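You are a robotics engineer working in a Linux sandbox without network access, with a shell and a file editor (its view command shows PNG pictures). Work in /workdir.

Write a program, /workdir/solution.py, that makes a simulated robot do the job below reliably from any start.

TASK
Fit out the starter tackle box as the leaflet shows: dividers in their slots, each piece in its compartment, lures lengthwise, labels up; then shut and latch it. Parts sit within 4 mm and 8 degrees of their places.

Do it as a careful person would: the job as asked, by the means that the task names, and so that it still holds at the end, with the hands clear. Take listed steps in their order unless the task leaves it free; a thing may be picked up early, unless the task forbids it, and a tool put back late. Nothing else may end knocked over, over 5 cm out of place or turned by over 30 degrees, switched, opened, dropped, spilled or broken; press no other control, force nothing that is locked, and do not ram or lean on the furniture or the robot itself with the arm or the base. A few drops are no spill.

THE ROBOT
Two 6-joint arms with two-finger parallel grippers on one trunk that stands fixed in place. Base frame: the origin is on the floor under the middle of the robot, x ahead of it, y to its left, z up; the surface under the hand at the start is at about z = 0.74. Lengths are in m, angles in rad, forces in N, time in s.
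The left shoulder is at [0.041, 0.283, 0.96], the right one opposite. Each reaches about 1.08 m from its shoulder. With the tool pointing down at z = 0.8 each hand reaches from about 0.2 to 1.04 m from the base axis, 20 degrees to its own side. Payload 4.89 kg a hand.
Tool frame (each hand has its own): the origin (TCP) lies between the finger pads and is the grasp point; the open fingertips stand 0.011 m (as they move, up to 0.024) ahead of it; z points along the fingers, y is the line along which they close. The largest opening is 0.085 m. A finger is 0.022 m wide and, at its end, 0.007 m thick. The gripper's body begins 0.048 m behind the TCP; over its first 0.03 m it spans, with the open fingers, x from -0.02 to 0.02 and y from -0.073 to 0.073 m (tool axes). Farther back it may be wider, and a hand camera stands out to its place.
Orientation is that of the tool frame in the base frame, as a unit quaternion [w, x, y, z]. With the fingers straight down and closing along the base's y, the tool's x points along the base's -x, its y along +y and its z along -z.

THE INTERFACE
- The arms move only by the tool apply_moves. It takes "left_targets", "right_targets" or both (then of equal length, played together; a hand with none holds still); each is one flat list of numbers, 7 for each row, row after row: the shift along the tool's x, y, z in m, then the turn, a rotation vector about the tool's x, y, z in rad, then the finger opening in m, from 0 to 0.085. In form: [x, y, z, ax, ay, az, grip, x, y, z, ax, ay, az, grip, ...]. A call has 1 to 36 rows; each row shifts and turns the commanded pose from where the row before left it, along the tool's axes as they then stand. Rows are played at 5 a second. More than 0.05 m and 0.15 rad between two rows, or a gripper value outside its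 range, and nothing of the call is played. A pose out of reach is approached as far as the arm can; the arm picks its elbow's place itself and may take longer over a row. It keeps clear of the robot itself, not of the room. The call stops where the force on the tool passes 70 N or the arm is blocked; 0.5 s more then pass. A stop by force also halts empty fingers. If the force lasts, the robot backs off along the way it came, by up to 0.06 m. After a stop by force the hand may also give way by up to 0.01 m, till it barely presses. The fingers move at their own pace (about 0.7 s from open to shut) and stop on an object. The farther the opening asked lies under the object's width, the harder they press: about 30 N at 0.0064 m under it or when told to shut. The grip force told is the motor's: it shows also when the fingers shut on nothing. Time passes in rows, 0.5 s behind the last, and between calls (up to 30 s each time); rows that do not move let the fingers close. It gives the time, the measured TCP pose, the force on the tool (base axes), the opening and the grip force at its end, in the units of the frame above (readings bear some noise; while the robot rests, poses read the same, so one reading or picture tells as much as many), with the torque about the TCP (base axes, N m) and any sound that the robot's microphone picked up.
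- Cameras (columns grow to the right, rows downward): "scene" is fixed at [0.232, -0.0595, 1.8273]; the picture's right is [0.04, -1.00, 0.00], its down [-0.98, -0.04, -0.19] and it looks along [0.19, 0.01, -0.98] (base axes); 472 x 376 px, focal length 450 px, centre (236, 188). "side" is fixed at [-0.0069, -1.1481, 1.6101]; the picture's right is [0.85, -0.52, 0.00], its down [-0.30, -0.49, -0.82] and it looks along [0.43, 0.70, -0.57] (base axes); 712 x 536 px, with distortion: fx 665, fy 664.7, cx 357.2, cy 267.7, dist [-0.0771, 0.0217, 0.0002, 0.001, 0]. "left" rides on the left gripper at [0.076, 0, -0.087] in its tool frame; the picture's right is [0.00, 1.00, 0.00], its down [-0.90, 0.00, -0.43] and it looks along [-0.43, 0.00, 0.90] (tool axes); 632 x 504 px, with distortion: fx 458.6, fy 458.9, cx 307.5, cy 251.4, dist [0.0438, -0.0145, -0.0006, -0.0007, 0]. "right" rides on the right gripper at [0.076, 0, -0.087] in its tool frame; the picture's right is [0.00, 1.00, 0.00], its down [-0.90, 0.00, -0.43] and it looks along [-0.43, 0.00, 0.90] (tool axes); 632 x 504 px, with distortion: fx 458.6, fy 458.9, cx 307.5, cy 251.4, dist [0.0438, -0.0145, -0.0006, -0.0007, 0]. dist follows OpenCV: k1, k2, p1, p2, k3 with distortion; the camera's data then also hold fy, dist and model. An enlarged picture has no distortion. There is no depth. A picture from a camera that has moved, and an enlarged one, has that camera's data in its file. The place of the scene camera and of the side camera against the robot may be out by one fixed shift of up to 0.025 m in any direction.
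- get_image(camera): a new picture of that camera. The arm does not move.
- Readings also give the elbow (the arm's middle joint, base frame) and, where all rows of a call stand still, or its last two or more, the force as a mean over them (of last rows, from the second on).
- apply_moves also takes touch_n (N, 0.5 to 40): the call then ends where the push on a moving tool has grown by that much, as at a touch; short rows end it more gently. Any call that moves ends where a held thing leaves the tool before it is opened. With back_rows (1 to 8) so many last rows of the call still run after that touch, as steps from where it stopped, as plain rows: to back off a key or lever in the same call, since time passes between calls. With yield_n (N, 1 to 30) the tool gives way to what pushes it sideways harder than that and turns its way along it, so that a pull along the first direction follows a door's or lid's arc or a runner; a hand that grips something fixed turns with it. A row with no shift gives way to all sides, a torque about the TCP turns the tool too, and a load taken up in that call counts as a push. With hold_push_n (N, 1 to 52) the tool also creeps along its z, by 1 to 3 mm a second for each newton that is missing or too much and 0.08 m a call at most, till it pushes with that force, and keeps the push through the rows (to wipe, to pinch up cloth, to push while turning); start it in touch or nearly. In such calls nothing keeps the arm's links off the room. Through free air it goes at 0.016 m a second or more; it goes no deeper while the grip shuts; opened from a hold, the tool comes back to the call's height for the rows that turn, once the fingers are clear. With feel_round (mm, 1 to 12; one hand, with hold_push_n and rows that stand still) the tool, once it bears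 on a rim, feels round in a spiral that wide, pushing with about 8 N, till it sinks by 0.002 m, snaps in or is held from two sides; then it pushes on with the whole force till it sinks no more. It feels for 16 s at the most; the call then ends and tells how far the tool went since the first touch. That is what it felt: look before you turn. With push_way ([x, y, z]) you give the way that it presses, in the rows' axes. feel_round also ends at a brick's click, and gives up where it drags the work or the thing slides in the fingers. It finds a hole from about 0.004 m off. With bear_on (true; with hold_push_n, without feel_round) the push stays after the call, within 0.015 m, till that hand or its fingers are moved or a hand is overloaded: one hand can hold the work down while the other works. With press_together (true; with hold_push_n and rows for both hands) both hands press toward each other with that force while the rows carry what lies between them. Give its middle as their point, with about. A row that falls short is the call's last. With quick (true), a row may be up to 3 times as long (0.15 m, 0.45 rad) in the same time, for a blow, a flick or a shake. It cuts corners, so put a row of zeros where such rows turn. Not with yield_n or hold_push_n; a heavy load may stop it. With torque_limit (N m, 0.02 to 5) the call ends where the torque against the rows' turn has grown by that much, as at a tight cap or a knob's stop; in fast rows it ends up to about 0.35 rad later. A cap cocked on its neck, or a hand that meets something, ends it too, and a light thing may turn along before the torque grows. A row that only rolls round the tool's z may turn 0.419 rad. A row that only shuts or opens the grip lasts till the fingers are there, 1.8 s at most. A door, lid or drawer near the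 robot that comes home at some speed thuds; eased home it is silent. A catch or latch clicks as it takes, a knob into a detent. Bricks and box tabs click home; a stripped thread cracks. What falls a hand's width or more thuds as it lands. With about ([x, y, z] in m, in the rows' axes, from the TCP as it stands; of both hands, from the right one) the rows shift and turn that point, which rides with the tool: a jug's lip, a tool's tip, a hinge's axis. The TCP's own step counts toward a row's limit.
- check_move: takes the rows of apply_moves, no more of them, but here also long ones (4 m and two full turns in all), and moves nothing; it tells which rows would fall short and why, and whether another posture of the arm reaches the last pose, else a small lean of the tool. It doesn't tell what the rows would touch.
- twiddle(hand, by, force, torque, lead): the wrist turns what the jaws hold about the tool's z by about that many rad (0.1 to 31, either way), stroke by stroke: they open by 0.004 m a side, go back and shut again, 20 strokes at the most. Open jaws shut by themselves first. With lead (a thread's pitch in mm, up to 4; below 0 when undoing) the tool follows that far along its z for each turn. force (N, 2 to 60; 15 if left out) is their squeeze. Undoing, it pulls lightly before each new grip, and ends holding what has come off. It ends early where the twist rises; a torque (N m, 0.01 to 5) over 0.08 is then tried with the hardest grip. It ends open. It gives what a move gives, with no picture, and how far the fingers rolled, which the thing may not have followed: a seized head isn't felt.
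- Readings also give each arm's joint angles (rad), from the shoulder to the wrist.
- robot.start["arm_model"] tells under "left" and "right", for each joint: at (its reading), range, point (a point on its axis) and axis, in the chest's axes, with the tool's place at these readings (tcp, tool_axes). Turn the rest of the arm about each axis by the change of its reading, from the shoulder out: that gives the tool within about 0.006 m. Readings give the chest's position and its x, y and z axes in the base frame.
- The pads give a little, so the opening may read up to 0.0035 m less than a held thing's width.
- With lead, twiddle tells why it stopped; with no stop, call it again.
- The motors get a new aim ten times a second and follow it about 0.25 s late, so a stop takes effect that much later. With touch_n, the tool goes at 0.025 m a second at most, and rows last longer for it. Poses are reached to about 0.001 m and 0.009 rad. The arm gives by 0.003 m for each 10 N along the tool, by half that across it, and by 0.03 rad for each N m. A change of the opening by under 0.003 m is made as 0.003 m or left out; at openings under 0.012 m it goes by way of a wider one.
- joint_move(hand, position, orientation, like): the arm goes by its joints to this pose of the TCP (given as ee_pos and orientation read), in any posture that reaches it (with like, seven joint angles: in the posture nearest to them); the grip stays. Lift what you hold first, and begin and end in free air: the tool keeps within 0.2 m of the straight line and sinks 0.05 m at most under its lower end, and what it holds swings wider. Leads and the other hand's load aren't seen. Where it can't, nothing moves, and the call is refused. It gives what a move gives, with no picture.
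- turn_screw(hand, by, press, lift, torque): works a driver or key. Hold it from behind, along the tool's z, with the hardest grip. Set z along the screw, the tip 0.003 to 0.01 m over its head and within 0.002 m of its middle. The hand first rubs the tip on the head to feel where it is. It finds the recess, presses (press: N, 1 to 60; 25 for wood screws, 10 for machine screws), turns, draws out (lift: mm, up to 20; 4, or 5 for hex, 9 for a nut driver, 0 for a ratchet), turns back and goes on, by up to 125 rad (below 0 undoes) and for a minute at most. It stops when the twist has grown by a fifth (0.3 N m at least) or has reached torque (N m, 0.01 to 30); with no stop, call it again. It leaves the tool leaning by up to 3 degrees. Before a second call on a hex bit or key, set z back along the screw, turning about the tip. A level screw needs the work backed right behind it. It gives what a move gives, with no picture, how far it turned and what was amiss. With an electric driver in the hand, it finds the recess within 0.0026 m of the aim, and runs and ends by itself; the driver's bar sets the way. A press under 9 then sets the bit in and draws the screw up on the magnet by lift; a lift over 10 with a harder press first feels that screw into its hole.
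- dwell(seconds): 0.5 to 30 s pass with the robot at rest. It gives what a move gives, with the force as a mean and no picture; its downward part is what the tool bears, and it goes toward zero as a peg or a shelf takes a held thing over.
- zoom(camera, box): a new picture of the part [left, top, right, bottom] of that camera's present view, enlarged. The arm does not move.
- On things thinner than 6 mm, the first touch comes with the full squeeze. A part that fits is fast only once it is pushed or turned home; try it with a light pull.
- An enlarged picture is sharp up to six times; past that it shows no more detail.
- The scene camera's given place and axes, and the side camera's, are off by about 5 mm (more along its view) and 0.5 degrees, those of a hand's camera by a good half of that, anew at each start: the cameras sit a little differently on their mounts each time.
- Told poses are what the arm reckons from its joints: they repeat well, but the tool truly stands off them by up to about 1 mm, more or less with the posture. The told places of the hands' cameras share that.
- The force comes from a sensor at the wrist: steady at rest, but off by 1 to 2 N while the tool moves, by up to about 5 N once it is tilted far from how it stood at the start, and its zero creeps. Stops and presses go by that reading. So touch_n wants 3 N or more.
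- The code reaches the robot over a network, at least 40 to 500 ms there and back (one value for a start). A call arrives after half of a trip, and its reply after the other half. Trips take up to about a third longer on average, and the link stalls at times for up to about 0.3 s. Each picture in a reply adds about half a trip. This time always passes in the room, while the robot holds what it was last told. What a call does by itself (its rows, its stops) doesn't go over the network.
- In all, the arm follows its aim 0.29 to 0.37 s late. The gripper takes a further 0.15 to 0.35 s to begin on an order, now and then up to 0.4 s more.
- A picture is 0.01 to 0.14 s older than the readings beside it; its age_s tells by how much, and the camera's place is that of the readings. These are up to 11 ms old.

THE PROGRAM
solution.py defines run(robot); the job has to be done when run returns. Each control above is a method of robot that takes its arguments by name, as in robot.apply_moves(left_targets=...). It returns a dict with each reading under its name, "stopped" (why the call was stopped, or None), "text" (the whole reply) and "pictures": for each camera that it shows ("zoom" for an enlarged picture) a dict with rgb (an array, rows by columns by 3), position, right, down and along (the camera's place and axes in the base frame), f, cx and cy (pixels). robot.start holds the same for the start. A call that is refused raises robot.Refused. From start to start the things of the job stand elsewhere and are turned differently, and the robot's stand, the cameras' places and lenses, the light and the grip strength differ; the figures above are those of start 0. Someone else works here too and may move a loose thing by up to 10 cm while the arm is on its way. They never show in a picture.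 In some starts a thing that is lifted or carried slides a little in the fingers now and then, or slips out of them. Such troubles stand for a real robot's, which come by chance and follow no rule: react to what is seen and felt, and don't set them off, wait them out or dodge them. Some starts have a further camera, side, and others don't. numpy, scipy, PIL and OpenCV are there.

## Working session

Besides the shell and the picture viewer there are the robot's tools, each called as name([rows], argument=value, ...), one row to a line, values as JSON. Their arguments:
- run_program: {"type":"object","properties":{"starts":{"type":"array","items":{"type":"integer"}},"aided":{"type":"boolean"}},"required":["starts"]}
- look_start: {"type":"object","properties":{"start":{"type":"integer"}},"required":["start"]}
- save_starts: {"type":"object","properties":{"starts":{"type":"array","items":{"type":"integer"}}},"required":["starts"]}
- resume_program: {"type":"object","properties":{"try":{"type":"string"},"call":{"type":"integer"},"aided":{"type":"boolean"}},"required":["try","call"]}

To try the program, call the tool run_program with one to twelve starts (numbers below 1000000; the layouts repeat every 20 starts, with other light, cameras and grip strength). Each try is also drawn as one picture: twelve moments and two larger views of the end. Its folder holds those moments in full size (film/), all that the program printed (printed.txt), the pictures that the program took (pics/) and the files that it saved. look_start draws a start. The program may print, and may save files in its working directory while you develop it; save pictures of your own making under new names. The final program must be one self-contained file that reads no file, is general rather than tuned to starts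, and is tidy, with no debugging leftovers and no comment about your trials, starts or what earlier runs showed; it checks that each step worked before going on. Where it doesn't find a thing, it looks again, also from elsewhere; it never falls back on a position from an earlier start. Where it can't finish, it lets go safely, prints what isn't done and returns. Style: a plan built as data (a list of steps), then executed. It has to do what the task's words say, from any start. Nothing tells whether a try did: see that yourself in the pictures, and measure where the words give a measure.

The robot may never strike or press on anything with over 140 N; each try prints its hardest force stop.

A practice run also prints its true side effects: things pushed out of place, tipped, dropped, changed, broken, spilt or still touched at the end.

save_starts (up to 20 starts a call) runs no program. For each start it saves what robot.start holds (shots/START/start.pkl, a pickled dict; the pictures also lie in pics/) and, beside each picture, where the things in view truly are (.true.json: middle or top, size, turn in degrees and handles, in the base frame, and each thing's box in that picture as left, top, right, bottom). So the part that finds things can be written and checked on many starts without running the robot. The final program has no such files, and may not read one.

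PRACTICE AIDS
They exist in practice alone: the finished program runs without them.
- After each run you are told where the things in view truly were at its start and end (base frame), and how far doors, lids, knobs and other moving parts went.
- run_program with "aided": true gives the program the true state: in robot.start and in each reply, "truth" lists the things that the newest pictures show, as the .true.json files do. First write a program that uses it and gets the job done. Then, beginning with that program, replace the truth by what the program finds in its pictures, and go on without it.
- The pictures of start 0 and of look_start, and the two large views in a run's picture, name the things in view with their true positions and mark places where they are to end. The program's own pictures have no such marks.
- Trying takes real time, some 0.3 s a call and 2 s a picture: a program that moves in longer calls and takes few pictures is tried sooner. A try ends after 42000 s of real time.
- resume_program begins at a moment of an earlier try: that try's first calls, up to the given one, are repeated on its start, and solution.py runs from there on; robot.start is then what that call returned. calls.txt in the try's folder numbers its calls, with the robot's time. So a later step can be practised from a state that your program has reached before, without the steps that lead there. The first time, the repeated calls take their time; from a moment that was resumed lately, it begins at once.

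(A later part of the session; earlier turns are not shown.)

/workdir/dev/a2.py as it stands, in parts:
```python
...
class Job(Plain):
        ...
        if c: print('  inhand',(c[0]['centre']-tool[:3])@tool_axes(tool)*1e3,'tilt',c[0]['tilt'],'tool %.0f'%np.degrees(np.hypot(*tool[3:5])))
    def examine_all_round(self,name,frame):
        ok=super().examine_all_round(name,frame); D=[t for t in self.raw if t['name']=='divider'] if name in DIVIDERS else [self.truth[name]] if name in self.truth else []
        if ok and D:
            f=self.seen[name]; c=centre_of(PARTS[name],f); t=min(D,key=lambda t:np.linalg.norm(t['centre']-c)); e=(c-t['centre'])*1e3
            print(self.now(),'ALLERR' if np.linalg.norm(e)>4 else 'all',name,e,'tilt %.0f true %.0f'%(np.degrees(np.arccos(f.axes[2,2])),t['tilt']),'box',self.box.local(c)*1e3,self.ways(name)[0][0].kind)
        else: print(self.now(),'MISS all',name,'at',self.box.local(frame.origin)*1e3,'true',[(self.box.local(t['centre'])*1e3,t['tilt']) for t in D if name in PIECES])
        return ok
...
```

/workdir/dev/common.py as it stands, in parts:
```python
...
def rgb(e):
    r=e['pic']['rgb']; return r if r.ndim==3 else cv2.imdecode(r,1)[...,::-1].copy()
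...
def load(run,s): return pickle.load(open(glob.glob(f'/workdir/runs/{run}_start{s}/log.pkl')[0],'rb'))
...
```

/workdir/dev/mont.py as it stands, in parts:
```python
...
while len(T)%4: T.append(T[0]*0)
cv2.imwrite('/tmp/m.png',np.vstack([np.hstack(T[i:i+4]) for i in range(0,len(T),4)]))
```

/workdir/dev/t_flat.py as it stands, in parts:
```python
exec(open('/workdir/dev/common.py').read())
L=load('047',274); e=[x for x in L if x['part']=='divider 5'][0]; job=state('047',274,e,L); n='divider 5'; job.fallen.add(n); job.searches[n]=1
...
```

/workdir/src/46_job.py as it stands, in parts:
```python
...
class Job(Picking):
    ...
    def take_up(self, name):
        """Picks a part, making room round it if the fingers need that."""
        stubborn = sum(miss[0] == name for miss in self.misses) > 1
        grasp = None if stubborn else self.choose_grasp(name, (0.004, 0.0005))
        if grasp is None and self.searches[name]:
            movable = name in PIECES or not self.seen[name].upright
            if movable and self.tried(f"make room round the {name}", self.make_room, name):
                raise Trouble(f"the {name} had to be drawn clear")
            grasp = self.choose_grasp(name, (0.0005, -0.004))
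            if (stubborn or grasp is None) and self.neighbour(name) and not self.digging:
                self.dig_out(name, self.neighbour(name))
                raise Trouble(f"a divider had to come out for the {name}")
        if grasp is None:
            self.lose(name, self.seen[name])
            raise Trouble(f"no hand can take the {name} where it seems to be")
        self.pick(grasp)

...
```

```bash
cd /workdir && f(){ grep -v "touch\|BOX True\|lift .* True\|inhand\|held:\|heard\|^dropped" runs/051_start$1/events.txt | sed 's/stow divider [0-9]: //; s/divider /d/g; s/make room round the //; s/the held thing left the tool.*/left/' | cut -c1-95 | awk 'NR>5' | awk '/MISS all/{m++; if(m>2) next} !/MISS all/{if(!/nowhere/)m=0} {print}' | uniq; }; f 286 | head -125; echo ======; f 290 | head -50; echo; grep -h -A1 "pick .* room -" runs/04*/events.txt runs/05*/events.txt | grep -v "pick\|^--" | sed 's/^ *[0-9]* //; s/stow [a-z 0-9]*: //; s/take out [a-z 0-9]*: //' | cut -c1-18 | sort | uniq -c
```

```text
66 > stow d1
  66 pick left d0 lean 0  room 14.0
  106 DROP d1 box [-72.4  55.9   5. ] tilt 90 yaw -82 from [-38.3  79.2 300. ]
dropped d1
  124 all d1 [-0.6  0.1  0. ] tilt 90 true 90 box [-73.1  55.5   5. ] plate
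  124 drag d1 [29.   4.7  0. ] 2
  159 STOP stopped in row 5 (left hand): the force on the tool passed its limit at 70 N (the re
the d1 had to be drawn clear
  183 all d1 [-0.   0.6  0. ] tilt 90 true 90 box [-71.  55.   5.] plate
  183 drag d1 [29.5  4.8  0. ] 2
  226 STOP stopped in row 3 (left hand): left
the d1 had to be drawn clear
  246 all d1 [-0.8  0.   0. ] tilt 90 true 90 box [-49.6  56.4   5. ] plate
  246 pick left plate 0 lean 0  room 6.4
  274 hand over
  slot error 1.4
330 > stow d2
  330 pick left d0 lean 0  room 14.0
  359 DROP d2 box [71.3 61.7  5. ] tilt 90 yaw 90 from [ 57.1  65.7 146.1]
dropped d2
  379 all d2 [-0.8  0.1  0. ] tilt 90 true 90 box [71.7 60.7  5. ] plate
  379 drag d2 [-27.3   0.9   0. ] 18
  419 STOP stopped in row 3 (left hand): left
the d2 had to be drawn clear
  444 all d2 [-1.  0.  0.] tilt 90 true 90 box [46.8 61.3  5. ] plate
  444 pick left plate 0 lean 0  room 8.5
  472 hand over
  512 STOP stopped in row 2 (right hand): it sank and bears again, or is held from two sides; t
  slot error 1.4
531 > stow d3
  531 pick left d0 lean 0  room 9.8
  556 DROP d3 box [-53.8  -3.6   5. ] tilt 90 yaw 91 from [-31.3  28.8 158.9]
dropped d3
  576 MISS all d3 at [-31.3  27.7   4. ] true []
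  614 all d3 [-0.6  0.2  0. ] tilt 90 true 90 box [-54.3  -4.3   5. ] plate
  614 pick right plate 0 lean 0.15  room 4.4
  644 hand over
697 > stow d4
  697 pick left d0 lean 0 60 room 14.0
  752 DROP d4 box [49.8 -5.1  5. ] tilt 90 yaw 90 from [ 18.3   0.  190. ]
dropped d4
  773 all d4 [-0.1 -0.2  0. ] tilt 90 true 90 box [49.7 -6.3  5. ] plate
  773 pick right plate 0 lean 0  room 6.3
  804 hand over
  843 STOP stopped in row 2 (left hand): it sank and bears again, or is held from two sides; th
861 > stow d5
  861 pick left d0 lean 0 60 room 14.0
  917 DROP d5 box [-20.    7.4   5. ] tilt 90 yaw 46 from [-47.3   0.1 190. ]
dropped d5
  937 all d5 [0.  0.2 0. ] tilt 90 true 90 box [-19.9   6.7   5. ] plate
  937 drag d5 [-6.9 -7.6  0. ] 6
  975 STOP stopped in row 3 (left hand): left
the d5 had to be drawn clear
  1000 all d5 [0.4 0.4 0. ] tilt 90 true 90 box [-24.6   0.2   5. ] plate
d5: there is none to gain
  1000 pick right plate 0 lean 0  room -0.6
the fingers missed the d5
  1063 all d5 [ 0.4 -1.4  2.9] tilt 87 true 90 box [-24.8  -0.3   7.9] plate
  1063 drag d5 [12.5 -1.   0. ] 0
d5: no fingertip can get onto the d5
  1085 pick right plate 0 lean 0  room -2.0
the fingers missed the d5
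  1121 all d5 [ 0.6 -1.6  2.7] tilt 88 true 90 box [-24.6  -0.3   7.7] plate
  1121 drag d5 [12.3 -0.9  0. ] 1
  1149 STOP stopped in row 4 (right hand): left
the d5 had to be drawn clear
  1172 all d5 [-0.8 -1.2  2.7] tilt 88 true 90 box [-16.1  -1.7   7.7] plate
  1172 drag d5 [5.7 0.1 0. ] 0
  1214 STOP stopped in row 4 (right hand): left
the d5 had to be drawn clear
  1237 all d5 [-0.5 -1.5  3. ] tilt 89 true 90 box [-13.8  -1.9   8. ] plate
  1237 drag d5 [-12.4   0.2   0. ] 0
the d5 had to be drawn clear
  1302 all d5 [ 1.1 -0.   2.6] tilt 86 true 90 box [-24.5  -1.2   7.6] plate
  1302 drag d5 [14.6 -0.1  0. ] -0
d5: no fingertip can get onto the d5
  1335 pick right plate 0 lean 0  room -1.4
the fingers missed the d5
  1377 all d5 [ 1.3 -0.1  2.7] tilt 86 true 90 box [-24.1  -1.2   7.7] plate
  1377 drag d5 [14.3 -0.1  0. ] -0
d5: no fingertip can get onto the d5
  1408 pick right plate 0 lean 0  room -1.9
the fingers missed the d5
1432 > stow d6
  1432 pick left d0 lean 0 60 room 20.0
  1484 DROP d6 box [-25.1  -0.8   5. ] tilt 90 yaw 91 from [ 18.7  15.4 195.2]
  1484 DROP d6 box [-15.3   0.4  18. ] tilt 90 yaw -90 from [ 18.7  15.4 195.2]
dropped d6
  1505 MISS all d6 at [19.6 14.1  4. ] true []
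  1548 MISS all d6 at [-19.8   2.7   4. ] true []
the d6 is nowhere to be seen
  2190 all d6 [-0.6  0.8  1. ] tilt 88 true 90 box [-15.3   1.4  19. ] plate
  2190 pick right plate 1 lean 0  room 0.5
the fingers missed the d6
  2235 MISS all d6 at [2.4 1.3 4. ] true []
  2273 MISS all d6 at [-18.6   9.6   4. ] true []
the d6 is nowhere to be seen
Not done: stow d5, stow d6
======
66 > stow d1
  66 pick left d0 lean 0  room 14.0
  103 DROP d1 box [-77.1 -60.4   5. ] tilt 90 yaw -103 from [-91.5 -58.8 134.1]
dropped d1
  123 all d1 [ 0.6 -1.2  0. ] tilt 90 true 90 box [-77.4 -60.6   5. ] plate
  123 drag d1 [35.4  2.8  0. ] 28
the d1 had to be drawn clear
  188 all d1 [ 0.9 -0.9  0. ] tilt 90 true 90 box [-77.1 -61.3   5. ] plate
  188 pick left plate 1 lean 0  room 1.3
the fingers missed the d1
  235 all d1 [ 1.  -1.1  0. ] tilt 90 true 90 box [-76.8 -61.5   5. ] plate
  235 pick left plate 1 lean 0  room 1.1
the fingers missed the d1
  288 all d1 [ 1. -1.  0.] tilt 90 true 90 box [-76.8 -61.7   5. ] plate
  288 drag d1 [ 17.1 -14.    0. ] 6
d1: no fingertip can get onto the d1
  302 pick right plate 1 lean 0  room 0.9
the fingers missed the d1
  335 all d1 [ 0.7 -0.3  0. ] tilt 90 true 90 box [-76.9 -60.8   5. ] plate
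  335 drag d1 [34.9  2.8  0. ] 32
the d1 had to be drawn clear
  386 all d1 [ 0.5 -0.6  0. ] tilt 90 true 90 box [-76.9 -60.9   5. ] plate
  386 pick left plate 1 lean 0  room 1.1
the fingers missed the d1
  434 all d1 [ 0.9 -1.6  0. ] tilt 90 true 90 box [-76.8 -61.4   5. ] plate
  434 pick left plate 1 lean 0  room 1.2
the fingers missed the d1
  477 all d1 [ 1.2 -1.5  0. ] tilt 90 true 90 box [-76.8 -61.5   5. ] plate
  477 drag d1 [ 16.5 -14.4   0. ] 6
d1: no fingertip can get onto the d1
  487 pick right plate 1 lean 0  room 1.3
the fingers missed the d1
505 > stow d2
  505 pick left d0 lean 0  room 14.0
  526 DROP d2 box [-76.  -63.2   5. ] tilt 90 yaw -147 from [-27.8 -62.2 133.1]
  526 DROP d2 box [-29.2 -61.8  19. ] tilt 42 yaw 49 from [-27.8 -62.2 133.1]
  526 DROP d2 box [-134.2 -141.2   23. ] tilt 5 yaw 76 from [-27.8 -62.2 133.1]
dropped d2
  546 MISS all d2 at [-28.1 -62.4   4. ] true []
  583 MISS all d2 at [-59.2 -61.3   4. ] true []
the d2 is nowhere to be seen
  975 all d2 [ 1.2 -1.5  1.2] tilt 88 true 90 box [-77.4 -61.4   6.2] plate
  975 pick left plate 1 lean 0.15  room 0.9
the fingers missed the d2
  1026 all d2 [ 1.  -1.4  1.7] tilt 45 true 42 box [-29.5 -60.2  20.7] plate
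  1026 drag d2 [ 9.  30.3  0. ] -42
the d2 had to be drawn clear
  1097 ALLERR d2 [-7.4  1.7  1.8] tilt 86 true 90 box [-69.6 -66.1   6.8] plate
  1097 drag d2 [  1.2 -25.4   0. ] 26
  1136 STOP stopped in row 3 (left hand): left

      5 hold tin hand over
      1 lift divider 3 Fal
     21 the fingers missed
```

```bash
cd /workdir && for s in 295 286 290 281; do grep -A3 " drag " runs/051_start$s/events.txt | grep " drag \|touch" | head -24 | sed 's/divider /d/' | awk '{printf "%s | ", $0} END {print ""}' | tr -s ' '; done; cat > /tmp/q.py <<'E'
exec(open('/workdir/dev/common.py').read())
ims=[]
for s,ts in ((290,(110,175,225,330)),(281,(895,1190,1195,1240))):
    L=load('051',s)
    for t in ts:
        e=next(e for e in L if e['time']>t and e['name']=='examine_all_round'); im=cv2.resize(rgb(e)[60:440,80:555],(474,378)); cv2.putText(im,'%d %.0f'%(s,e['time']),(4,20),0,.6,(255,255,0),2); ims.append(im)
cv2.imwrite('/tmp/m.png',np.vstack([np.hstack(ims[:4]),np.hstack(ims[4:])])[...,::-1])
E
OMP_NUM_THREADS=1 python /tmp/q.py
```

```text
 324 drag d2 [17.1 1.9 0. ] -18 | 349 touch -2.2 | 372 drag d2 [26.5 2. 0. ] -17 | 396 touch 1.7 | 789 drag d4 [-55. 10.7 0. ] -0 | 816 touch -2.8 | 854 drag d4 [14.4 -2.2 0. ] -10 | 892 touch -2.7 | 1290 drag d5 [15.8 7.5 0. ] 0 | 1326 drag d5 [37.1 -3. 0. ] -0 | 1360 touch 0.5 | 1692 drag d6 [31.6 -2.1 0. ] -1 | 1729 touch 1.9 | 
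 124 drag d1 [29. 4.7 0. ] 2 | 158 touch 0.4 | 183 drag d1 [29.5 4.8 0. ] 2 | 217 touch 0.4 | 379 drag d2 [-27.3 0.9 0. ] 18 | 411 touch 0.5 | 937 drag d5 [-6.9 -7.6 0. ] 6 | 969 touch 0.4 | 1063 drag d5 [12.5 -1. 0. ] 0 | 1121 drag d5 [12.3 -0.9 0. ] 1 | 1144 touch -3.8 | 1172 drag d5 [5.7 0.1 0. ] 0 | 1210 touch -2.8 | 1237 drag d5 [-12.4 0.2 0. ] 0 | 1273 touch -2.9 | 1302 drag d5 [14.6 -0.1 0. ] -0 | 1377 drag d5 [14.3 -0.1 0. ] -0 | 
 123 drag d1 [35.4 2.8 0. ] 28 | 154 touch 1.8 | 288 drag d1 [ 17.1 -14. 0. ] 6 | 335 drag d1 [34.9 2.8 0. ] 32 | 353 touch 1.3 | 477 drag d1 [ 16.5 -14.4 0. ] 6 | 1026 drag d2 [ 9. 30.3 0. ] -42 | 1061 touch 0.6 | 1097 drag d2 [ 1.2 -25.4 0. ] 26 | 1127 touch -1.7 | 1312 drag d2 [ 2.2 -4.1 0. ] 6 | 1351 touch -0.1 | 1419 drag d2 [ 6.5 -9.8 0. ] 3 | 1731 drag d2 [ 16.6 -13.9 0. ] 6 | 1804 drag d2 [9.9 1.6 0. ] 27 | 1829 touch 3.0 | 6480 drag d5 [-3.4 -0.4 0. ] 5 | 6575 drag d5 [ 7. -1.2 0. ] 5 | 
 315 drag d1 [13.3 -0.1 0. ] 1 | 340 touch 0.8 | 660 drag d2 [-27.9 -0.2 0. ] 7 | 686 touch -2.1 | 904 drag d3 [20. -6.1 0. ] 1 | 983 drag d3 [16.8 -5.6 0. ] 1 | 1067 drag d3 [13.7 -5.6 0. ] 1 | 1087 touch -4.8 | 1119 drag d3 [19.4 -6.2 0. ] 1 | 2850 drag d4 [-18. 1.6 0. ] 9 | 2885 touch -2.8 | 3674 drag d6 [19.6 -4.9 0. ] 3 | 3757 drag d6 [14.6 6.8 0. ] 0 | 
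```

View /tmp/m.png

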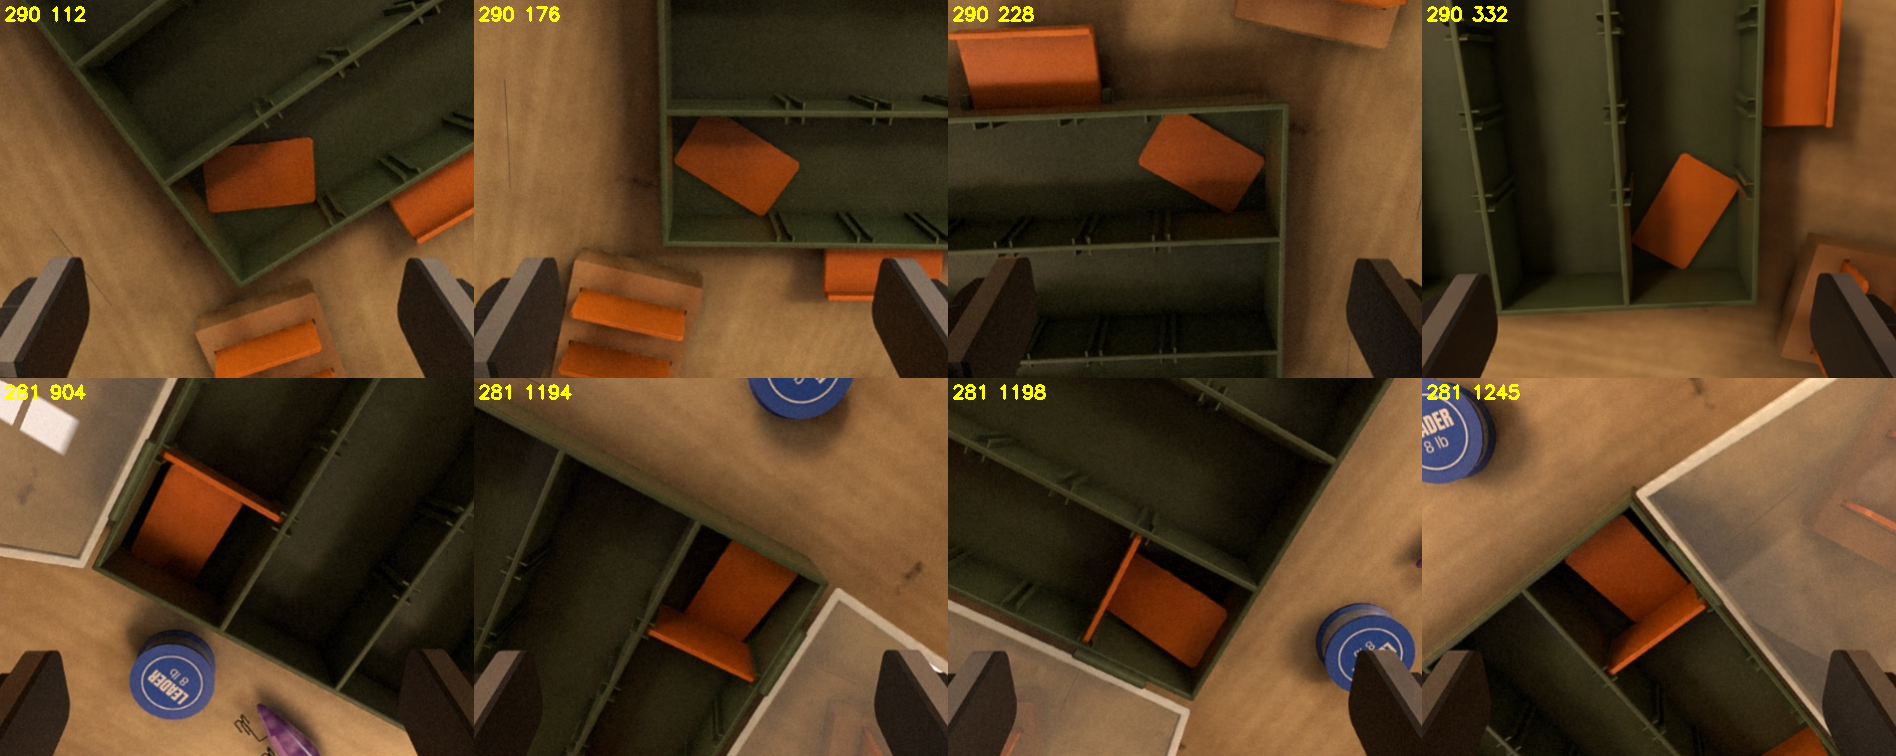

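```bash
cd /workdir && wc -l src/*.py && cat src/50_plan.py && ls dev
```

```text
   219 src/00_head.py
   145 src/10_kin.py
   147 src/20_picture.py
   139 src/22_box.py
   101 src/24_survey.py
   243 src/26_close.py
   190 src/28_fallen.py
   158 src/30_motion.py
   172 src/35_poses.py
   355 src/40_bench.py
   123 src/42_lid.py
   318 src/44_job.py
   300 src/46_job.py
    56 src/50_plan.py
  2666 total
# ---------------------------------------------------------------- the plan

def slot(channel, number):
    return SLOTS[number], CHANNELS[channel], np.pi / 2


def compartment(channel, left, right):
    """The middle between two slots; 0 and 5 are the side walls."""
    ends = {0: WALL - BOX_HALF[0] - 0.001, **SLOTS, 5: BOX_HALF[0] - WALL + 0.001}
    return (ends[left] + ends[right]) / 2, CHANNELS[channel], 0.0


PLACES = {
    "divider 1": slot("back", 1), "divider 2": slot("back", 4),
    "divider 3": slot("middle", 1), "divider 4": slot("middle", 3),
    "divider 5": slot("front", 2), "divider 6": slot("front", 4),
    "leader spool": compartment("back", 0, 1), "split shot tin": compartment("back", 4, 5),
    "bead jar": compartment("middle", 0, 1), "hook tin": compartment("front", 4, 5),
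    "popper": compartment("back", 1, 4), "green crankbait": compartment("middle", 3, 5),
    "purple crankbait": compartment("front", 0, 2),
    "bobber": compartment("middle", 1, 3), "sinker": compartment("front", 2, 4),
}

Step = namedtuple("Step", "action arguments", defaults=[()])
TRIES, ROUNDS = 9, 3

# Stage after stage; within a stage the order is free, so a step that fails comes again later.
PLAN = [
    [Step("survey")],
    [Step("calibrate", (hand,)) for hand in HANDS],
    [Step("take_stock")],
    [Step("stow", (name,)) for name in DIVIDERS],
    [Step("stow", (name,)) for name in PLACES if name in PIECES],
    [Step("restore_dividers")],
    # Stowing a piece that is in its place only checks it once more.
    [Step("stow", (name,)) for name in reversed(PLACES) if name in PIECES],
    [Step("shut_lid")],
    [Step("latch")],
]


def describe(step):
    return " ".join([step.action.replace("_", " "), *step.arguments])


def run(robot):
    job = Job(robot)
    for number, steps in enumerate(PLAN):
        for _ in range(ROUNDS):
            steps = [step for step in steps if not job.attempt(step)]
        if steps:
            undone = dict.fromkeys(map(describe, sum(PLAN[number + 1:], steps)))
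            print("Not done:", ", ".join(undone))
            return
    job.let_go()
    print("The box is fitted out, shut and latched.")
a1.py
a2.py
c1.py
c2.py
common.py
d1.py
d2.py
d3.py
drops.py
e1.py
ed.py
endpics.py
ev.py
evs.py
fin.py
fix61.pkl
head.py
j1.py
j2.py
j3.py
judge.py
l1.py
l2.py
l3.py
l4.py
lint.py
m1.py
mk_close.py
mkbox.py
mkres.py
mont.py
p1.py
p2.py
p3.py
p4.py
r314.py
rooms.pkl
t1.py
t307.py
t_aim.py
t_ball.py
t_ballpic.py
t_box.py
t_box1.py
t_box2.py
t_box3.py
t_box4.py
t_box5.py
t_box6.py
t_box7.py
t_box8.py
t_cal.py
t_cal2.py
t_close.py
t_col.py
t_cr.py
t_dim.py
t_div.py
t_div1.py
t_div2.py
t_div3.py
t_fallen.py
t_flat.py
t_follow.py
t_fork.py
t_inbox.py
t_inhand.py
t_inhand2.py
t_jolt.py
t_kin.py
t_lat.py
t_lid.py
t_meet.py
t_plan.py
t_put.py
t_rack.py
t_rad.py
t_rad2.py
t_rad3.py
t_route.py
t_route2.py
t_route3.py
t_slot.py
t_slot2.py
t_smoke.py
t_stock.py
t_survey.py
t_tins.py
t_tones.py
t_wood.py
tones.pkl
v1.py
x.py
xlib.py
```

```bash
cd /workdir && cat src/46_job.py
```

```text
# ---------------------------------------------------------------- putting parts down

class Job(Picking):
    """Takes the parts to their places."""

    digging = False

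    def over_place(self, turn_by, rise):
        name, hand, _, lean = self.grasp[:4]
        return unwound(hand, moved(grasp_pose(PARTS[name], self.place(name), turn_by, lean), [0, 0, rise]))

    def bring_over_place(self, rise):
        """Carries the held part to over its place; gives the hand's turn against the place."""
        arms, hand = self.arms, self.grasp.hand
        self.park(other_hand(hand))
        rooms = self.release_rooms(self.grasp)
        goals = {turn_by: self.over_place(turn_by, rise) for turn_by in rooms if rooms[turn_by] > 0}
        for turn_by in sorted(goals, key=lambda key: 0.001 * abs(goals[key][5] - arms.aim[hand][5]) - rooms[key]):
            if arms.route(hand, goals[turn_by], self.blocks()):
                self.go(hand, goals[turn_by])
                self.check_box(hand)
                if np.linalg.norm(self.over_place(turn_by, rise) - arms.aim[hand]) > 0.03:
                    self.go(hand, self.over_place(turn_by, rise))
                return turn_by
        name = self.grasp.name
        self.set_aside()
        raise Trouble(f"the {hand} hand cannot take the {name} to its place")

    def thread_divider(self, turn_by):
        """Brings the held divider's foot into its slot, feeling round if it stands on the ribs."""
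        arms, hand = self.arms, self.grasp.hand
        stopped = arms.line(hand, self.over_place(turn_by, 0.023), step=0.0015, touch_n=9)
        self.check_load()
        if stopped:
            arms.feel_in(hand)

    def put(self):
        """Lowers the held part into its place and lets go once it is down."""
        arms, (name, hand, _, lean) = self.arms, self.grasp[:4]
        part = PARTS[name]
        above, drop = RIM + 0.006 - FLOOR, drop_height(part, lean)
        turn_by = self.bring_over_place(above + 0.052)
        arms.line(hand, self.over_place(turn_by, above), step=0.025, rest=2)
        self.check_load()
        if part is DIVIDER:
            self.thread_divider(turn_by)
        down = self.over_place(turn_by, drop - 0.0003)
        arms.line(hand, np.r_[arms.aim[hand][:2], down[2:]], step=0.004, touch_n=9 if part is DIVIDER else 5)
        self.check_load()
        short = (arms.measured(hand) - down)[2]
        # A divider that is well in its slot is pressed home later; pulled, it might lift the box.
        if short > (0.026 if part is DIVIDER else 0.009):
            arms.rise(hand, above - drop - short, step=0.007)
            self.set_aside()
            raise Trouble(f"the {name} does not go into its place")
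        arms.set_grip(hand, release_width(part))
        self.forget_load()
        self.fallen.discard(name)
        self.seen[name] = self.place(name)
        arms.rise(hand, max(above - drop - 0.002, 0.01), step=0.007)
        arms.rise(hand, 0.05, rest=2)

    # ------------------------------------------------------------ checking and putting right

    def touch_down(self, name, points, yaws, opening, shift=(0, 0, 0)):
        """Lowers the fingers onto a part till they touch, at the first of the points from which
        they can go on by `shift`. Gives the hand, and how far over the point it stopped."""
        blocks = self.solids(name, "table")
        for hand in self.free_hands(points[0]):
            self.park(other_hand(hand))
            for lean, point in product(LEANS, points):
                tools = [unwound(hand, fingertip_pose(point, yaw, lean)) for yaw in yaws]
                for tool in sorted(tools, key=lambda tool: abs(tool[5] - self.arms.aim[hand][5])):
                    above = moved(tool, [0, 0, max(TABLE + RIM - point[2], 0) + 0.04])
                    if (self.room(hand, np.array([above, tool, moved(tool, shift)]), blocks, opening) > 0.002
                            and self.first_clear(hand, [above], opening=opening) is not None):
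                        self.arms.set_grip(hand, opening)
                        self.go(hand, above, rest=1)
                        if not self.arms.line(hand, moved(tool, [0, 0, 0.003]), step=0.004, touch_n=3):
                            self.arms.line(hand, moved(tool, [0, 0, -0.005]), step=0.001, touch_n=3)
                        return hand, (self.arms.measured(hand) - tool)[2]
        raise Trouble(f"no fingertip can get onto the {name}")

    def press_divider(self, name):
        """Presses a divider home if it stands proud; tells whether its top is just under the rim."""
        place, opening = self.place(name), release_width(DIVIDER)
        beside = place.world([0, opening / 2 + 0.0035, DIVIDER.height])
        hand, height = self.touch_down(name, [beside], place.yaw + ALL_ROUND[::6], opening)
        if 0.002 < height < 0.028:
            before = self.arms.measured(hand)[2]
            self.arms.rise(hand, -height, step=0.002, touch_n=15)
            height += self.arms.measured(hand)[2] - before
        self.arms.rise(hand, 0.04)
        return abs(height) < 0.003

    def shows_in_slot(self, name, yaw):
        picture = self.view(self.place(name).world([0, 0, DIVIDER.height]), 0.24, 0.5, yaw=yaw)
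        self.follow_box(picture)
        return slot_error(picture, self.place(name)) < 0.0022

    def check_divider(self, name):
        """A divider is home if it feels level with the rim and, from a side, shows in its slot."""
        self.fallen.discard(name)
        hand = self.free_hands(self.box.origin)[0]
        self.check_box(hand, 0.009)
        sides = sorted(self.box.yaw + ALL_ROUND[::6], key=lambda yaw: abs(wrap(yaw - self.arms.aim[hand][5])))
        if not (self.press_divider(name) and any(self.shows_in_slot(name, yaw) for yaw in sides)):
            self.misses.append((name, "check"))
            self.lose(name, self.place(name), fallen=True)
            raise Trouble(f"the {name} does not stand in its slot")
        self.seen[name] = self.place(name)

    def misfit(self, name):
        """The shift that would bring a part to its place, and the turn that lays a lure lengthwise."""
        frame, place = self.seen[name], self.place(name)
        return np.r_[place.xy - frame.xy, 0], wrap(2 * (place.yaw - frame.yaw)) / 2 * (PARTS[name].kind == "lure")

    def near_place(self, name):
        frame, reach = self.seen[name], 0.024 if name in PIECES else 0.0025
        down = frame.level < (0.01 if name in PIECES else RIM / 2)
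        return frame.upright and down and np.linalg.norm(self.misfit(name)[0]) < reach

    def drag(self, name, shift, turn_by):
        """Draws a part along with the fingertips. A ball rolls half as far as they go, and
        soon out from under them."""
        arms, part, frame = self.arms, self.parts[name], self.seen[name]
        top, way = summit(part, frame), shift / (np.linalg.norm(shift) + 1e-9)
        if part.kind == "ball":
            shift = 1.7 * way * min(np.linalg.norm(shift), 0.008)
        else:
            shift = shift + (spin(turn_by) - np.eye(3)) @ (top - centre_of(part, frame))
        points = [top + ahead * way for ahead in (0.002, 0.005, 0.008)]
        hand, _ = self.touch_down(name, points, self.box.yaw + ALL_ROUND[::3], 0.002, shift)
        pressed = moved(arms.aim[hand], [0, 0, -0.0012])
        arms.line(hand, pressed, pressed + np.r_[shift, 0, 0, turn_by], step=0.001, swing=0.03)
        arms.rise(hand, 0.01, step=0.003)
        arms.rise(hand, 0.04)

    def finger_room(self, name, frame):
        """The most room that the fingers would have round a part if it lay so."""
        lying, self.seen[name] = self.seen[name], frame
        room = max(self.grasp_room(grasp) for _, grasp in self.passing_grasps(name, HANDS) if not grasp.lean)
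        self.seen[name] = lying
        return room

    def make_room(self, name):
        """Draws a part away from what is close round it, and in the box along its channel
        to where the fingers have room."""
        part, frame, blocks = self.parts[name], self.seen[name], self.solids(name, "table")
        turning = part.kind in ("lure", "divider")

        def after(change):
            return changed(part, frame, np.r_[change[:2], 0, 0, 0, change[2] * turning])

        def crowding(change):
            points = after(change).world(surface(part))
            gaps = np.array([gap_to_blocks(points, [block]) for block in blocks])
            off_table = abs(self.table[0].local(points.mean(0))[:2]) - self.table[1] + 0.06
            return np.r_[np.exp(-gaps / 0.02), 50 * np.maximum(off_table, 0), change * [4, 4, 0.1]]

        def is_free(change):
            return gap_to_blocks(inside(part, after(change), 0.93), blocks) > 0

        def merit(change):
            return min(self.finger_room(name, after(change)), 0.01) - 0.05 * np.linalg.norm(change - middle)

        middle = least_squares(crowding, np.zeros(3), x_scale=[0.01, 0.01, 0.2]).x
        steps = np.outer(np.arange(1, 16 * self.in_box(frame)), 0.003 * self.box.axes[:, 0])
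        change = max([middle, *takewhile(is_free, middle + steps), *takewhile(is_free, middle - steps)], key=merit)
        if np.linalg.norm(change * [1, 1, 0.03]) < 0.003:
            raise Trouble("there is none to gain")
        self.drag(name, np.r_[change[:2], 0], change[2])
        self.forget_misses(name)
        self.lose(name, frame, fallen=True)

    def missing_dividers(self):
        return [name for name in DIVIDERS if not (name in self.seen and self.near_place(name))]

    def restore_dividers(self):
        for name in self.missing_dividers():
            self.stow(name)

    def take_out(self, name):
        """Takes a part out of the box and sets it on the table."""
        if self.grasp is None:
            if name not in self.seen:
                self.search(name)
            if not self.in_box(self.seen[name]):
                return
            self.take_up(name)
        if self.load.shape.remedy == HAND_OVER:
            self.hand_over()
        self.set_aside()

    def neighbour(self, name):
        """The seated divider that stands next to a part in its channel, if there is one."""
        spot = self.box.local(centre_of(PARTS[name], self.seen[name]))[:2]
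        seated = set(DIVIDERS) - {name, *self.missing_dividers()}
        near = [other for other in seated if (abs(spot - PLACES[other][:2]) < [0.07, 0.031]).all()]
        return min(near, key=lambda other: abs(spot[0] - PLACES[other][0]), default=None)

    def dig_out(self, name, divider):
        """Gets a part out of a compartment that leaves the fingers no room, by taking a
        divider out for that while."""
        self.digging = True
        self.forget_misses(name)
        if self.attempt(Step("take_out", (divider,))):
            toward_slot = np.r_[self.place(divider).xy - self.seen[name].xy, 0]
            self.tried(f"draw the {name} clear", self.drag, name, 0.55 * toward_slot, 0.0)
            self.lose(name, self.seen[name], fallen=True)
            self.attempt(Step("take_out", (name,)))
        self.attempt(Step("stow", (divider,)))
        self.digging = False

    def take_up(self, name):
        """Picks a part, making room round it if the fingers need that."""
        stubborn = sum(miss[0] == name for miss in self.misses) > 1
        grasp = None if stubborn else self.choose_grasp(name, (0.004, 0.0005))
        if grasp is None and self.searches[name]:
            movable = name in PIECES or not self.seen[name].upright
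            if movable and self.tried(f"make room round the {name}", self.make_room, name):
                raise Trouble(f"the {name} had to be drawn clear")
            grasp = self.choose_grasp(name, (0.0005, -0.004))
            if (stubborn or grasp is None) and self.neighbour(name) and not self.digging:
                self.dig_out(name, self.neighbour(name))
                raise Trouble(f"a divider had to come out for the {name}")
        if grasp is None:
            self.lose(name, self.seen[name])
            raise Trouble(f"no hand can take the {name} where it seems to be")
        self.pick(grasp)

    def check_piece(self, name):
        """Looks at a piece in its compartment, and brings it to the middle, or nearly so if it resists."""
        self.fallen.discard(name)
        for tolerance in (0.002, 0.0022, 0.0026, 0.003, 0.003):
            self.lose(name, self.seen[name])
            if not (self.examine(name, self.last_seen[name]) and self.near_place(name)):
                self.lose(name, self.place(name), fallen=True)
                break
            shift, turn_by = self.misfit(name)
            if np.linalg.norm(shift) < tolerance and abs(turn_by) < 0.1:
                return
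            grasp = self.best_grasp(self.placing_grasps(name), 0.002) if PARTS[name].kind == "ball" else None
            if grasp:
                self.pick(grasp)
                self.put()
            else:
                self.drag(name, shift, turn_by)
            self.seen[name] = self.place(name)
        raise Trouble(f"the {name} does not sit in its place")

    def stow(self, name):
        """Takes a part from wherever it is to its place."""
        if self.grasp is None:
            if name not in self.seen:
                self.search(name)
            if not self.near_place(name) or self.misses.count((name, "check")) > 1:
                self.take_up(name)
        if self.grasp and self.load.shape.remedy == HAND_OVER:
            self.hand_over()
        if self.grasp and self.load.shape.remedy:
            self.set_aside()
            raise Trouble(f"the {name} has to be taken up anew")
        if self.grasp:
            self.put()
        (self.check_piece if name in PIECES else self.check_divider)(name)

    # ------------------------------------------------------------ carrying out a step

    def tried(self, what, action, *arguments):
        """Runs an action; if it fails, prints why. Tells whether it worked."""
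        try:
            action(*arguments)
            return True
        except Exception as trouble:
            print(f"{what}: {trouble}")
            return False

    def carry_out(self, step):
        self.check_load()
        self.lay_lid_back()
        getattr(self, step.action)(*step.arguments)

    def attempt(self, step):
        """Carries out a step, trying again after trouble; tells whether it is done."""
        if any(self.tried(describe(step), self.carry_out, step) for _ in range(TRIES)):
            return True
        self.let_go()
        return False

    def let_go(self):
        """Lays the lid back, sets down what is held and takes the hands away."""
        self.tried("let go", self.check_load)
        self.tried("let go", self.lay_lid_back)
        if self.grasp:
            self.tried("let go", self.set_aside)
        for hand in HANDS if self.box else ():
            self.tried("let go", self.park, hand)
```

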